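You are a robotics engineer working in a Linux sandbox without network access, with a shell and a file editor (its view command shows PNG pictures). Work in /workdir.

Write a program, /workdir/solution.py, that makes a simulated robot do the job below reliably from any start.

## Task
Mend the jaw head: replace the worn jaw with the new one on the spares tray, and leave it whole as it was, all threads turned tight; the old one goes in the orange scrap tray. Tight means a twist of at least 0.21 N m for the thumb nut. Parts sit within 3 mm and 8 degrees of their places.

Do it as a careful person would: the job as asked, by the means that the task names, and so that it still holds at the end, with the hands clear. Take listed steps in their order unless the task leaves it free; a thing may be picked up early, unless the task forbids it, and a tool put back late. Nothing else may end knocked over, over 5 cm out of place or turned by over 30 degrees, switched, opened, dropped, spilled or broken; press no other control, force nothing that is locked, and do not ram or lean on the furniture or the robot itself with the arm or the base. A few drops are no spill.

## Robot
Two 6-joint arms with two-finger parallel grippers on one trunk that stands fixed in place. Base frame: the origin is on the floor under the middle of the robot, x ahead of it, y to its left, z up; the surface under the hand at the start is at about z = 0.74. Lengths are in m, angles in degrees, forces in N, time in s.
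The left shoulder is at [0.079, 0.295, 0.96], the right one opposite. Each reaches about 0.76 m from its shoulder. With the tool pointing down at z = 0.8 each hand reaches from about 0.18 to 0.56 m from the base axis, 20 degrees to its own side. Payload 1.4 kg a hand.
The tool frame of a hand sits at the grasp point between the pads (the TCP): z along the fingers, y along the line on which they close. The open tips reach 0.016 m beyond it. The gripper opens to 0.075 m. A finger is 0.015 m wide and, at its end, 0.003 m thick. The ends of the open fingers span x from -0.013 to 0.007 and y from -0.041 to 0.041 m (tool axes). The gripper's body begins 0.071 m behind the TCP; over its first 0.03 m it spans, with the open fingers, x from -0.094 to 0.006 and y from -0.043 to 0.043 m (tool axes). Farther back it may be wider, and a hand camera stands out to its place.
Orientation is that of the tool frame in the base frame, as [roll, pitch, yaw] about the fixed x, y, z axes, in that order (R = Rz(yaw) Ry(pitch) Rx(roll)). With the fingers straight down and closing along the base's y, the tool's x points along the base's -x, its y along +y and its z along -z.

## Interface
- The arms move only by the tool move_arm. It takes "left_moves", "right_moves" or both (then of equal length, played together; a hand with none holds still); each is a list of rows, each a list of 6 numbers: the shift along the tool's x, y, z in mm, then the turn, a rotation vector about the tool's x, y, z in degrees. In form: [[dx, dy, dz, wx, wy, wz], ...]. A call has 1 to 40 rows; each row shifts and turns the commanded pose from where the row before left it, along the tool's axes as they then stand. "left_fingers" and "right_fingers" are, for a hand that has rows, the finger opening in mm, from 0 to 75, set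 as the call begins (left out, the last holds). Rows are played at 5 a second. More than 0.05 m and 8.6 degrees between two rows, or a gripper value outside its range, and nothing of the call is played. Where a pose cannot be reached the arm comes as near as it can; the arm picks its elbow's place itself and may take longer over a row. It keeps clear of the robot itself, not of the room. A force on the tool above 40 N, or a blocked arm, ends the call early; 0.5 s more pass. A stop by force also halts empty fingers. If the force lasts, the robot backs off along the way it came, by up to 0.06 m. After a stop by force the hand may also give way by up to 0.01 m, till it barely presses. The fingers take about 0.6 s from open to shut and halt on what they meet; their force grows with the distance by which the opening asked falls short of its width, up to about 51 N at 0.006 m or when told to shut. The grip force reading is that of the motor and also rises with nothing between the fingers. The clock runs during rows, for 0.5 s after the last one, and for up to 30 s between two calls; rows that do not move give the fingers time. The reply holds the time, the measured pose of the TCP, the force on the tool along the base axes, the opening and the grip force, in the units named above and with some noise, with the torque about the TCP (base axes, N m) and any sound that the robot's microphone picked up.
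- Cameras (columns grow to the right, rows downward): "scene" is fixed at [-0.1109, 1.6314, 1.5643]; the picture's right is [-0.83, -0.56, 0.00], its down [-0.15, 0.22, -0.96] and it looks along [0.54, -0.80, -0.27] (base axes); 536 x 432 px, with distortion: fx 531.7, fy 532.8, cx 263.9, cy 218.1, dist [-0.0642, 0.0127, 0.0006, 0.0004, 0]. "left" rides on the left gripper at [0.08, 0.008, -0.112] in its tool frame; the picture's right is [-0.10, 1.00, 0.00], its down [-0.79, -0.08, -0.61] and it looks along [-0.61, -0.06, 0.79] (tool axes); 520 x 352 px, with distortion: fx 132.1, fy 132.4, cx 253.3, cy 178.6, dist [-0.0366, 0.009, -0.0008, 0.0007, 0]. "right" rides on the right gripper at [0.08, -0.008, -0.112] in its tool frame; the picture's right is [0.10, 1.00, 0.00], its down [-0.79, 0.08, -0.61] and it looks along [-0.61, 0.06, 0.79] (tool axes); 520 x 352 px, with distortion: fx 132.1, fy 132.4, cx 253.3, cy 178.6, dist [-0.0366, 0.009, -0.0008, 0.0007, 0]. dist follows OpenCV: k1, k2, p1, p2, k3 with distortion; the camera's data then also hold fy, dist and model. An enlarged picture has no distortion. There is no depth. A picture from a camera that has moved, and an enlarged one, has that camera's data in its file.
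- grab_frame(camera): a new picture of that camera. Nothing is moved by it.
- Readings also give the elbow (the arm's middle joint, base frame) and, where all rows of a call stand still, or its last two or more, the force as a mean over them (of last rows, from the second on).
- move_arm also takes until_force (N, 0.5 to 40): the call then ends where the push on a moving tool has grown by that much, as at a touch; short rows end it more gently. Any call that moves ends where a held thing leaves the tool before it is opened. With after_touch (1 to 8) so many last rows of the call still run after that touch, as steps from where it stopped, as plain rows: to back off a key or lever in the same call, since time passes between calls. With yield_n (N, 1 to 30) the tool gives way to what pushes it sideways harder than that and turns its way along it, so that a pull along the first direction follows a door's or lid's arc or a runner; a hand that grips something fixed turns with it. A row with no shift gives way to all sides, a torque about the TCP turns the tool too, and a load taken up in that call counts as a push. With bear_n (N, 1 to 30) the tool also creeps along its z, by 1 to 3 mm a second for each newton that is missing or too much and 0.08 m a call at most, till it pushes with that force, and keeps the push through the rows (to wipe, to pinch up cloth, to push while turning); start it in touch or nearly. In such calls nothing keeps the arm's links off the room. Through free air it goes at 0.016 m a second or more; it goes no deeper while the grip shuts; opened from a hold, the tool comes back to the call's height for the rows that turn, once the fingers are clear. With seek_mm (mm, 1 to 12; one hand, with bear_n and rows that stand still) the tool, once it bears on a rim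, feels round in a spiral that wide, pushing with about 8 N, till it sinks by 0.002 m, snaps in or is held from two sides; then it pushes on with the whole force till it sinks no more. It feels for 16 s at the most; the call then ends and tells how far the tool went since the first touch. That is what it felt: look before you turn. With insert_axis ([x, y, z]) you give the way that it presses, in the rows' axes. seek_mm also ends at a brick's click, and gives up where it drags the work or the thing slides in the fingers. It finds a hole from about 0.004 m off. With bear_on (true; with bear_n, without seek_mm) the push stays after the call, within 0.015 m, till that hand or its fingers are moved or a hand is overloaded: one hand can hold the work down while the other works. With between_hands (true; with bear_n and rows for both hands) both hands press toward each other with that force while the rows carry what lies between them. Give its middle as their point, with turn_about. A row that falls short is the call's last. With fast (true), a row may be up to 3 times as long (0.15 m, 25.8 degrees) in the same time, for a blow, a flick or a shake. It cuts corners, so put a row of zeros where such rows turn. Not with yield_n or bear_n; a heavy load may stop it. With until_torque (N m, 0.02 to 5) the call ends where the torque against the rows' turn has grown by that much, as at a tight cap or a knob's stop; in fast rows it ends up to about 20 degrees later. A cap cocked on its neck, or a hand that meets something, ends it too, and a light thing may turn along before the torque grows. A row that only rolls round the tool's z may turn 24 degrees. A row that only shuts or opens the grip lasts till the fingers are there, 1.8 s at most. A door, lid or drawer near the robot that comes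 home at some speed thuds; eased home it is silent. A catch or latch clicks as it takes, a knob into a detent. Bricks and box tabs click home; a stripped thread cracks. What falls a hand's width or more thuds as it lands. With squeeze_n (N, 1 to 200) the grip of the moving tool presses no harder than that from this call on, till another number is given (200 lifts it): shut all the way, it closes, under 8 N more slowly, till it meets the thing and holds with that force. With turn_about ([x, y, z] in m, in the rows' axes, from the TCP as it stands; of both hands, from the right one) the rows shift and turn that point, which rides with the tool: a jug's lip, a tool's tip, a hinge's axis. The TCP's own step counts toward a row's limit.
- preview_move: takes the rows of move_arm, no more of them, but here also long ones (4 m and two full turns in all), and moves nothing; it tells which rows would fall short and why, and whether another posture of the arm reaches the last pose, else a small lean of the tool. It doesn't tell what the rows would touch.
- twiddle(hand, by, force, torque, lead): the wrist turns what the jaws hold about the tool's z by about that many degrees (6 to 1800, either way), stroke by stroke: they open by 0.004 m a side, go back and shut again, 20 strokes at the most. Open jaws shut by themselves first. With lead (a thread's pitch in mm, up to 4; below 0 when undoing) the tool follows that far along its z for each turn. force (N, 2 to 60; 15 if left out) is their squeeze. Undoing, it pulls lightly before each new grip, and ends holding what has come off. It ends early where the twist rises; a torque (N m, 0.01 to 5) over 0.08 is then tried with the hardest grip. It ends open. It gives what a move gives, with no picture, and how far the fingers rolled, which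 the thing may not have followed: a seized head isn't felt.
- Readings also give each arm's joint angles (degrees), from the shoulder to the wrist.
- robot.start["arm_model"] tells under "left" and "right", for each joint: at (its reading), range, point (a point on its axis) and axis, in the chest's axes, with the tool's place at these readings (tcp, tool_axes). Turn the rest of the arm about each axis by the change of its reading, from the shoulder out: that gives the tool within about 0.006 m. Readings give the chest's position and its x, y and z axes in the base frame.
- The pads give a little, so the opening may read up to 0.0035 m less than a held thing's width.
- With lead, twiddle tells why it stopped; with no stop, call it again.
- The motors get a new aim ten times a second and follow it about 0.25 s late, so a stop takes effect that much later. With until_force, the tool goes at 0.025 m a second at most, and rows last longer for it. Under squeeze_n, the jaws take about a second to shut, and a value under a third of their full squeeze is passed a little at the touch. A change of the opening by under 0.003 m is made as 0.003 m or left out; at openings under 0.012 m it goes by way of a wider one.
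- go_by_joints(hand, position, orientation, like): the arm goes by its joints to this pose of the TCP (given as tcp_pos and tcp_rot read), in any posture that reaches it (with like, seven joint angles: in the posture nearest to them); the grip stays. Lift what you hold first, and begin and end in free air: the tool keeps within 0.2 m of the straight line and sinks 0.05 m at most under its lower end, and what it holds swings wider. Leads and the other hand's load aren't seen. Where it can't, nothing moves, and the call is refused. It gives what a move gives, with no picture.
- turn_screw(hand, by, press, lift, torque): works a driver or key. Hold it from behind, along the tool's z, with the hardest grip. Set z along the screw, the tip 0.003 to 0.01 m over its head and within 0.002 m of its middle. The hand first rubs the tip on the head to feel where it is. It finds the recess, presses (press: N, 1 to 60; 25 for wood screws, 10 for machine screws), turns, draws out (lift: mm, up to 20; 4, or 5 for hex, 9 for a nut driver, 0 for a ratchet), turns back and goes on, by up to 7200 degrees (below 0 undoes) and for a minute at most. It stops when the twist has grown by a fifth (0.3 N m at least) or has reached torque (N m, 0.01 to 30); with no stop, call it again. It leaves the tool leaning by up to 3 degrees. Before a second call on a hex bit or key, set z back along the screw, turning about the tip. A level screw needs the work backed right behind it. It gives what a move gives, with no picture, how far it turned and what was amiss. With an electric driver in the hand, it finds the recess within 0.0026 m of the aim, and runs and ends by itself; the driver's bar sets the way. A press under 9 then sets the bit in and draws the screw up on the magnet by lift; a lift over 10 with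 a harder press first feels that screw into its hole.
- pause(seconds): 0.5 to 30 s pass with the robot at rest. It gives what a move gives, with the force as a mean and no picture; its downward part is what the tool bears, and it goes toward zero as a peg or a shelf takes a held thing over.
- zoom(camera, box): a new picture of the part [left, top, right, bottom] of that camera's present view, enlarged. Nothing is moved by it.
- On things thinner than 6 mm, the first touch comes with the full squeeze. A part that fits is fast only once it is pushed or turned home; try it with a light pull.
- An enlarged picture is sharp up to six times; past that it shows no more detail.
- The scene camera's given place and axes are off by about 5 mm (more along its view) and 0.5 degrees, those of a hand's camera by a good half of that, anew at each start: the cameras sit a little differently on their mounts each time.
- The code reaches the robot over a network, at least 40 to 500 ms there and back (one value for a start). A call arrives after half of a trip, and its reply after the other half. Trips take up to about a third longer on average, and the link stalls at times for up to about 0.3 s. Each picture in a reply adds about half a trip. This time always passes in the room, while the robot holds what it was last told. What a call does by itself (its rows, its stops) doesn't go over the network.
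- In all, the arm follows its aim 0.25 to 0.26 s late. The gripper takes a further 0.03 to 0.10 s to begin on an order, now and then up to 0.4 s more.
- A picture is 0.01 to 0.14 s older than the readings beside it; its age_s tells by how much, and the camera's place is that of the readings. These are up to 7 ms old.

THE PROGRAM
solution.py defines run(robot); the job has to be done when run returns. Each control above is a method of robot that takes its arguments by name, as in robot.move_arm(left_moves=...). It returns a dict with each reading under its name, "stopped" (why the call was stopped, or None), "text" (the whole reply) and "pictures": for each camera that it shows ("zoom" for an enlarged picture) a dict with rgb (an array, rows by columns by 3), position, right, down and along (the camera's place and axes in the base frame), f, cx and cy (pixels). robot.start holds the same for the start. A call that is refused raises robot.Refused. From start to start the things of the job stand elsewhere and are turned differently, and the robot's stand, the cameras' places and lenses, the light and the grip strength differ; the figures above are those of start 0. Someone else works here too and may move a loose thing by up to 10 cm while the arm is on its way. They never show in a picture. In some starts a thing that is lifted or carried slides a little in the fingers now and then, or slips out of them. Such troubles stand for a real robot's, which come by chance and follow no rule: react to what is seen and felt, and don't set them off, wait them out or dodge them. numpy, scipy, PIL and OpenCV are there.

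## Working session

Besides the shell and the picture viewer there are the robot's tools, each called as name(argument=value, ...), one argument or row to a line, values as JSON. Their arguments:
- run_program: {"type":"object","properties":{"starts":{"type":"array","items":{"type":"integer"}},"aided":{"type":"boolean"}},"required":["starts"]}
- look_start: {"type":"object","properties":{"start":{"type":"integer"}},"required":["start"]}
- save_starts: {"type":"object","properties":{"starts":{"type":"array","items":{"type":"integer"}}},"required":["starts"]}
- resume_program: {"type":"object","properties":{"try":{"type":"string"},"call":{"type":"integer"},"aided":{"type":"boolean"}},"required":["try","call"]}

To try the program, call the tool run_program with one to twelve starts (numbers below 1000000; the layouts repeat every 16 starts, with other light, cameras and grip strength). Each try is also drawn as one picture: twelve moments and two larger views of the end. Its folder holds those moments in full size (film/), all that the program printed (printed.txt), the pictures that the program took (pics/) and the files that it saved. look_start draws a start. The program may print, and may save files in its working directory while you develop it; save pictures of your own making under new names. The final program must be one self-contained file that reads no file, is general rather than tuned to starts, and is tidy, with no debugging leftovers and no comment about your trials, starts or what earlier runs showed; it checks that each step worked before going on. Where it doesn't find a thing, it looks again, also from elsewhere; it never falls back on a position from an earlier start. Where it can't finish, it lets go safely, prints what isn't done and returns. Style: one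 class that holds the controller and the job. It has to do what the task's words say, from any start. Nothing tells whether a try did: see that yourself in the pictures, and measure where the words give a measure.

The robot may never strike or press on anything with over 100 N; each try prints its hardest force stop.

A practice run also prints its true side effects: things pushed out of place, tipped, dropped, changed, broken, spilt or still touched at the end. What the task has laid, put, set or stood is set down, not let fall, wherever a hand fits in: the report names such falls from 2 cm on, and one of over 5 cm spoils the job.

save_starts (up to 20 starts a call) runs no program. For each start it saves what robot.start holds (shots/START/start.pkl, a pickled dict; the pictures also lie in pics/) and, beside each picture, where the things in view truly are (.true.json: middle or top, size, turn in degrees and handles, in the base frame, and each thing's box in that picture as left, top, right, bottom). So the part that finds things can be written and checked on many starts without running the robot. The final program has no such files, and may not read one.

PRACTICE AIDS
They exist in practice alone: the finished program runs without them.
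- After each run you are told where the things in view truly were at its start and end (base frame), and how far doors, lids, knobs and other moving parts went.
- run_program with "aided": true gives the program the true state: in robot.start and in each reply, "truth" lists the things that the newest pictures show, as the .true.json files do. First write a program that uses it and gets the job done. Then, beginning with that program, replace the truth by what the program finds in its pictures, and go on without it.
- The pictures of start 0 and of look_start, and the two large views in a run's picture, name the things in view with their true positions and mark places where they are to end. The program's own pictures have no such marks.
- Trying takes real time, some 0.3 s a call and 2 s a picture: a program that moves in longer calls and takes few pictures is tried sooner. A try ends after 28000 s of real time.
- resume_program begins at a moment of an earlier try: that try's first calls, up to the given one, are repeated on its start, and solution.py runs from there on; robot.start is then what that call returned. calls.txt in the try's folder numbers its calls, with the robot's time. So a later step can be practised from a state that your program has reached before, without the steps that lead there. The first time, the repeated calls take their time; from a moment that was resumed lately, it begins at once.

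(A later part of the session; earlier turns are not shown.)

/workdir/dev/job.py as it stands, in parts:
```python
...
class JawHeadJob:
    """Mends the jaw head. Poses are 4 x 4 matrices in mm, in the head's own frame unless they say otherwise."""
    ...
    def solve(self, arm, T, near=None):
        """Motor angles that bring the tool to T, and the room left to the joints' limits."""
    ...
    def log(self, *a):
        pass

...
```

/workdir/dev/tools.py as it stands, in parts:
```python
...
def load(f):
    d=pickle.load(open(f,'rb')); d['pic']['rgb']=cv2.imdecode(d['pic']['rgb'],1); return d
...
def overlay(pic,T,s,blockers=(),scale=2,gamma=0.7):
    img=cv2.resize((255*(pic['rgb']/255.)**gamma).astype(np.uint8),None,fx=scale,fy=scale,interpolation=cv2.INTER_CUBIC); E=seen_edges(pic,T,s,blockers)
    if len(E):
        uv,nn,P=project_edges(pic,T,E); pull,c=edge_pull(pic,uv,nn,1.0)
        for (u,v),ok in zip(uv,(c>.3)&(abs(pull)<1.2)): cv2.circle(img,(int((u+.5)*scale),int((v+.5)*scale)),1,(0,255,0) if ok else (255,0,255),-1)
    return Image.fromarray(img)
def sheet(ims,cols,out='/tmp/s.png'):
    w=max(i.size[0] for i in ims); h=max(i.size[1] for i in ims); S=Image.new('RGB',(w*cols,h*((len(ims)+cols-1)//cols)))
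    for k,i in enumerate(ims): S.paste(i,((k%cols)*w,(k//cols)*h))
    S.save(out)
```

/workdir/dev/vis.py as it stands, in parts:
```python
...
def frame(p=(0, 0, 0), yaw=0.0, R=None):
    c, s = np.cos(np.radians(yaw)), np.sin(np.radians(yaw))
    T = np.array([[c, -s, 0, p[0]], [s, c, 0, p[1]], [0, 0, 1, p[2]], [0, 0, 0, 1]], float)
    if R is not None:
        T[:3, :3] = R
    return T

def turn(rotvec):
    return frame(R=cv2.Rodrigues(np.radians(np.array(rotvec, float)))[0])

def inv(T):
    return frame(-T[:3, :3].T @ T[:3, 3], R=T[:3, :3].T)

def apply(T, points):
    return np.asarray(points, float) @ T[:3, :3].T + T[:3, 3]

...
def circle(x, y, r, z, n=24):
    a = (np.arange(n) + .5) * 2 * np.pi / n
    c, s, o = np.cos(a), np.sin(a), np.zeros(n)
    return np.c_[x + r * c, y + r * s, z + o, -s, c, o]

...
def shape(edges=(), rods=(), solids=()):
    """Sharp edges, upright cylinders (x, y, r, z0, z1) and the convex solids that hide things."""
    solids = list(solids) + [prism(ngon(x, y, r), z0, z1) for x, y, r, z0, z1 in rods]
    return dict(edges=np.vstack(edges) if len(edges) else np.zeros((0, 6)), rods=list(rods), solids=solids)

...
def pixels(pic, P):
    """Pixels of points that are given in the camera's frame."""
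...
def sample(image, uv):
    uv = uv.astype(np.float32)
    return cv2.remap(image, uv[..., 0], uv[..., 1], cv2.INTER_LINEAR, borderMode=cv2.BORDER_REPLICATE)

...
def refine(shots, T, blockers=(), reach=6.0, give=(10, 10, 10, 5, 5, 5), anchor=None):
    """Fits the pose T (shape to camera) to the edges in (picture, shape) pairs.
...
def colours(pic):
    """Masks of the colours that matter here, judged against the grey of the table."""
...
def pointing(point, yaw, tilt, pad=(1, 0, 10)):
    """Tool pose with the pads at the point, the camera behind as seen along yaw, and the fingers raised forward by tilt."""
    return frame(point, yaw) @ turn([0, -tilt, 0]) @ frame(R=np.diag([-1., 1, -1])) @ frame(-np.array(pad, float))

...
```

View /tmp/s.png

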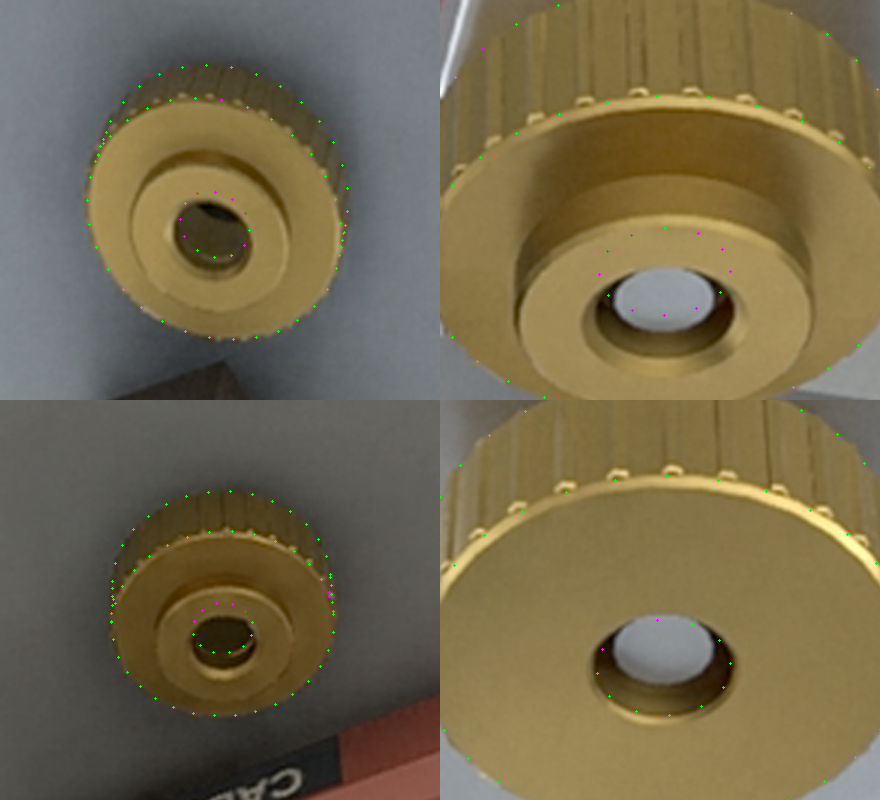

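```bash
cd /workdir
python3 - <<'E'
import sys; sys.path.insert(0,'/workdir/dev')
from tools import *
import glob, json
files=['runs/013_start0/d134_found_thumb_nut_1.pkl','runs/013_start0/d135_thumb_nut_1.pkl','runs/013_start0/d136_thumb_nut_1.pkl','runs/013_start0/d194_thumb_nut_1.pkl','runs/013_start1/d053_found_thumb_nut_1.pkl']
ds=[load(f) for f in files]
flip=frame([0,0,18.2])@turn([180,0,0])
for r in (7.6,8.0,8.4,8.8):
    row=[]
    for z in (-0.4,0.2,0.8):
        s=shape([circle(0,0,15,4.5,32),circle(0,0,15,13.7,32),circle(0,0,4.1,14,12),circle(0,0,r,z,24),circle(0,0,4.1,0,12)],[(0,0,15,4.3,14),(0,0,r,0,4.3)])
        row.append([round(refine([(d['pic'],s)],d['T']@flip,list(d['blockers']),4,(3,3,3,1,1,.01))[1],2) for d in ds])
    print(r,row)
t=json.load(open(sorted(glob.glob('shots/0/pics/*scene*.true.json'))[0]))
for x in (t if isinstance(t,list) else t.get('things',t)): print(str(x)[:170])
E
```

```text
7.6 [[0.64, 0.59, 0.68, 0.58, 0.78], [0.61, 0.59, 0.62, 0.6, 0.78], [0.65, 0.6, 0.74, 0.62, 0.85]]
8.0 [[0.72, 0.63, 0.7, 0.64, 0.85], [0.7, 0.62, 0.63, 0.62, 0.91], [0.7, 0.68, 0.77, 0.71, 0.89]]
8.4 [[0.8, 0.75, 0.7, 0.71, 0.92], [0.73, 0.77, 0.69, 0.67, 0.91], [0.77, 0.79, 0.76, 0.73, 0.89]]
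8.8 [[0.91, 0.88, 0.75, 0.82, 0.94], [0.93, 0.89, 0.86, 0.87, 0.94], [0.91, 0.86, 0.83, 0.84, 0.92]]
{'name': 'jaw', 'centre': [0.504, 0.201, 0.781], 'size': [0.034, 0.02, 0.043], 'yaw': 135.0, 'tilt': 0, 'foot_top_z': [0.76, 0.803], 'box': [350, 320, 359, 333]}
{'name': 'jaw', 'centre': [0.466, -0.165, 0.765], 'size': [0.034, 0.02, 0.043], 'yaw': -14.0, 'tilt': 0, 'foot_top_z': [0.744, 0.787], 'box': [399, 289, 410, 302]}
{'name': 'cam ring', 'centre': [0.508, 0.18, 0.812], 'size': [0.107, 0.142, 0.032], 'yaw': -90.0, 'tilt': 0, 'foot_top_z': [0.796, 0.828], 'box': [335, 309, 378, 326]}
{'name': 'funnel bridge', 'centre': [0.525, 0.18, 0.82], 'size': [0.172, 0.042, 0.03], 'yaw': -90.0, 'tilt': 0, 'foot_top_z': [0.805, 0.835], 'box': [333, 304, 368, 327]}
{'name': 'thumb nut', 'centre': [0.525, 0.25, 0.82], 'size': [0.031, 0.031, 0.014], 'yaw': -90.0, 'tilt': 0, 'foot_top_z': [0.813, 0.827], 'box': [338, 315, 347, 323]}
{'name': 'thumb nut', 'centre': [0.525, 0.11, 0.82], 'size': [0.031, 0.031, 0.014], 'yaw': -90.0, 'tilt': 0, 'foot_top_z': [0.813, 0.827], 'box': [356, 299, 366, 307]}
{'name': 'orange scrap tray', 'top': [0.64, -0.12, 0.744], 'size': [0.142, 0.112], 'yaw': -90.0}
{'name': 'spares tray', 'centre': [0.47, -0.166, 0.748], 'size': [0.13, 0.11, 0.016], 'yaw': -104.0, 'tilt': 0, 'foot_top_z': [0.74, 0.756], 'box': [382, 288, 427, 309]}
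```

```bash
cd /workdir; python3 - <<'E'
import sys,os; sys.path.insert(0,'/workdir/dev')
from tools import *
import base64, zlib
n,d=pickle.loads(zlib.decompress(base64.b64decode(open('runs/013_start1/ck_3.txt').read().split()[1])))
j=JawHeadJob.__new__(JawHeadJob); j.__dict__.update(d); arm=j.worker
sh=apply(inv(j.head),arm.points[0]); print(sh, arm.offsets, j.arms[1].offsets)
for tilt in (45,-39):
    print('tilt',tilt,' rolls',list(range(-180,181,20)))
    for span in (200,260,320,380,440,500):
        print(span,[int(min(j.solve(arm,pointing([sh[0]+span,sh[1],z],roll,tilt))[1] for z in (5,125))) for roll in range(-180,181,20)])
E
```

```text
[-458.37  173.94  178.36] [-2.36  0.56 -0.49  2.16 -1.23  3.31] [ 1.55 -0.17  0.06 -2.74  0.49  1.14]
tilt 45  rolls [-180, -160, -140, -120, -100, -80, -60, -40, -20, 0, 20, 40, 60, 80, 100, 120, 140, 160, 180]
200 [-61, -51, -41, -29, -13, 6, 14, 1, -8, -11, -7, 2, 15, 4, -15, -30, -42, -52, -61]
260 [-61, -50, -39, -25, -8, 13, 25, 13, 4, 2, 5, 13, 26, 12, -9, -27, -40, -51, -61]
320 [-61, -50, -38, -23, -5, 19, 38, 26, 18, 15, 18, 26, 38, 17, -6, -24, -39, -51, -61]
380 [-61, -50, -37, -22, -2, 22, 45, 40, 32, 30, 32, 40, 44, 21, -3, -23, -38, -50, -61]
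440 [-59, -54, -39, -20, -3, 24, 46, 55, 47, 45, 48, 55, 45, 23, -4, -21, -39, -54, -59]
500 [-105, -100, -87, -62, -28, 13, 46, 56, 64, 61, 64, 55, 45, 12, -29, -63, -87, -101, -105]
tilt -39  rolls [-180, -160, -140, -120, -100, -80, -60, -40, -20, 0, 20, 40, 60, 80, 100, 120, 140, 160, 180]
200 [-78, -9, 6, 21, 33, 24, 16, 10, 6, 5, 7, 10, 16, 24, 34, 20, 5, -11, -78]
260 [-61, -26, 6, 30, 35, 21, 11, 2, -2, -3, -2, 3, 11, 22, 36, 29, 5, -27, -61]
320 [-61, -32, -3, 24, 34, 17, 3, -8, -16, -19, -16, -7, 3, 18, 35, 23, -4, -33, -61]
380 [-61, -36, -9, 18, 31, 10, -10, -17, -34, -41, -34, -17, -9, 10, 32, 17, -9, -36, -61]
440 [-61, -38, -12, 14, 25, -3, -34, -67, -86, -93, -86, -66, -33, -2, 26, 13, -13, -38, -61]
500 [-61, -39, -15, 11, 14, -40, -82, -115, -134, -140, -133, -114, -81, -39, 14, 10, -15, -39, -61]
```

```bash
cd /workdir; python3 - <<'E'
import sys; sys.path.insert(0,'/workdir/dev')
from tools import *
import glob, json
files=['runs/013_start0/d134_found_thumb_nut_1.pkl','runs/013_start0/d135_thumb_nut_1.pkl','runs/013_start0/d136_thumb_nut_1.pkl','runs/013_start0/d194_thumb_nut_1.pkl','runs/013_start1/d053_found_thumb_nut_1.pkl']
ds=[load(f) for f in files]
flip=frame([0,0,18.2])@turn([180,0,0])
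for r in (8.7,8.9,9.1):
  for h in (4.1,4.6):
    row=[]
    for z in (0.0,0.4):
        s=shape([circle(0,0,15,4.5,32),circle(0,0,15,13.7,32),circle(0,0,4.1,14,12),circle(0,0,r,z,24),circle(0,0,h,0,12)],[(0,0,15,4.3,14),(0,0,r,0,4.3)])
        row.append([round(refine([(d['pic'],s)],d['T']@flip,list(d['blockers']),4,(3,3,3,1,1,.01))[1],2) for d in ds])
    print(r,h,row)
s=shape([circle(0,0,15,4.5,32),circle(0,0,15,13.7,32),circle(0,0,4.1,14,12),circle(0,0,8.9,.2,24),circle(0,0,4.3,0,12)],[(0,0,15,4.3,14),(0,0,8.9,0,4.3)])
ims=[]
for d in ds[1:]:
    T=refine([(d['pic'],s)],d['T']@flip,list(d['blockers']),4,(3,3,3,1,1,.01))[0]
    im=overlay(d['pic'],T,s,list(d['blockers']),scale=2); u,v=pixels(d['pic'],apply(T,[0,0,8]))*2
    ims.append(im.crop((int(u-240),int(v-220),int(u+240),int(v+220))))
sheet(ims,2)
# colour of the worn jaw and others
for f in sorted(glob.glob('runs/013_start*/d*worn_jaw.pkl'))[::2]+sorted(glob.glob('runs/013_start*/d*found_new_jaw.pkl')):
    d=load(f); top=np.array([[x,y,36.2] for x in (-11,-8,-5,-2,10,13) for y in (-6,-3,0,3,6)],float)
    uv=pixels(d['pic'],apply(d['T'],top)); c=np.median(sample(d['pic']['rgb'].astype(np.float32),uv[None])[0],0); l=np.log(c+6)
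    print(f[5:40],c,round(l[0]-l[1],2),round(l[1]-l[2],2),sample(colours(d['pic'])['brass'].astype(np.float32),uv[None]).mean().round(2))
E
```

```text
8.7 4.1 [[0.9, 0.9, 0.86, 0.83, 0.94], [0.92, 0.87, 0.77, 0.81, 0.94]]
8.7 4.6 [[0.92, 0.92, 0.83, 0.86, 0.95], [0.92, 0.87, 0.85, 0.85, 0.96]]
8.9 4.1 [[0.93, 0.88, 0.86, 0.89, 0.94], [0.92, 0.91, 0.88, 0.86, 0.95]]
8.9 4.6 [[0.97, 0.92, 0.89, 0.9, 0.96], [0.97, 0.91, 0.88, 0.9, 0.96]]
9.1 4.1 [[0.92, 0.88, 0.91, 0.92, 0.95], [0.93, 0.89, 0.91, 0.87, 0.94]]
9.1 4.6 [[0.96, 0.93, 0.86, 0.94, 0.97], [0.99, 0.91, 0.89, 0.89, 0.96]]
013_start0/d074_worn_jaw.pkl [54.64 56.89 54.73] -0.04 0.03 0.02
013_start0/d076_worn_jaw.pkl [70.27 62.13 51.91] 0.11 0.16 0.03
013_start0/d197_worn_jaw.pkl [67.49 68.39 67.7 ] -0.01 0.01 0.0
013_start0/d199_worn_jaw.pkl [86.9  81.2  74.53] 0.06 0.08 0.0
013_start3/d081_worn_jaw.pkl [55.38 45.7  32.95] 0.17 0.28 0.02
013_start4/d064_worn_jaw.pkl [39.86 36.97 27.69] 0.07 0.24 0.01
013_start0/d018_found_new_jaw.pkl [128.77 105.45  43.14] 0.19 0.82 0.93
013_start0/d080_found_new_jaw.pkl [145.63 119.62  49.38] 0.19 0.82 0.93
013_start1/d018_found_new_jaw.pkl [130.12 101.17  38.34] 0.24 0.88 0.93
013_start3/d021_found_new_jaw.pkl [110.36  87.93  33.85] 0.21 0.86 1.0
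013_start4/d012_found_new_jaw.pkl [102.    82.96  31.99] 0.19 0.85 0.83
```

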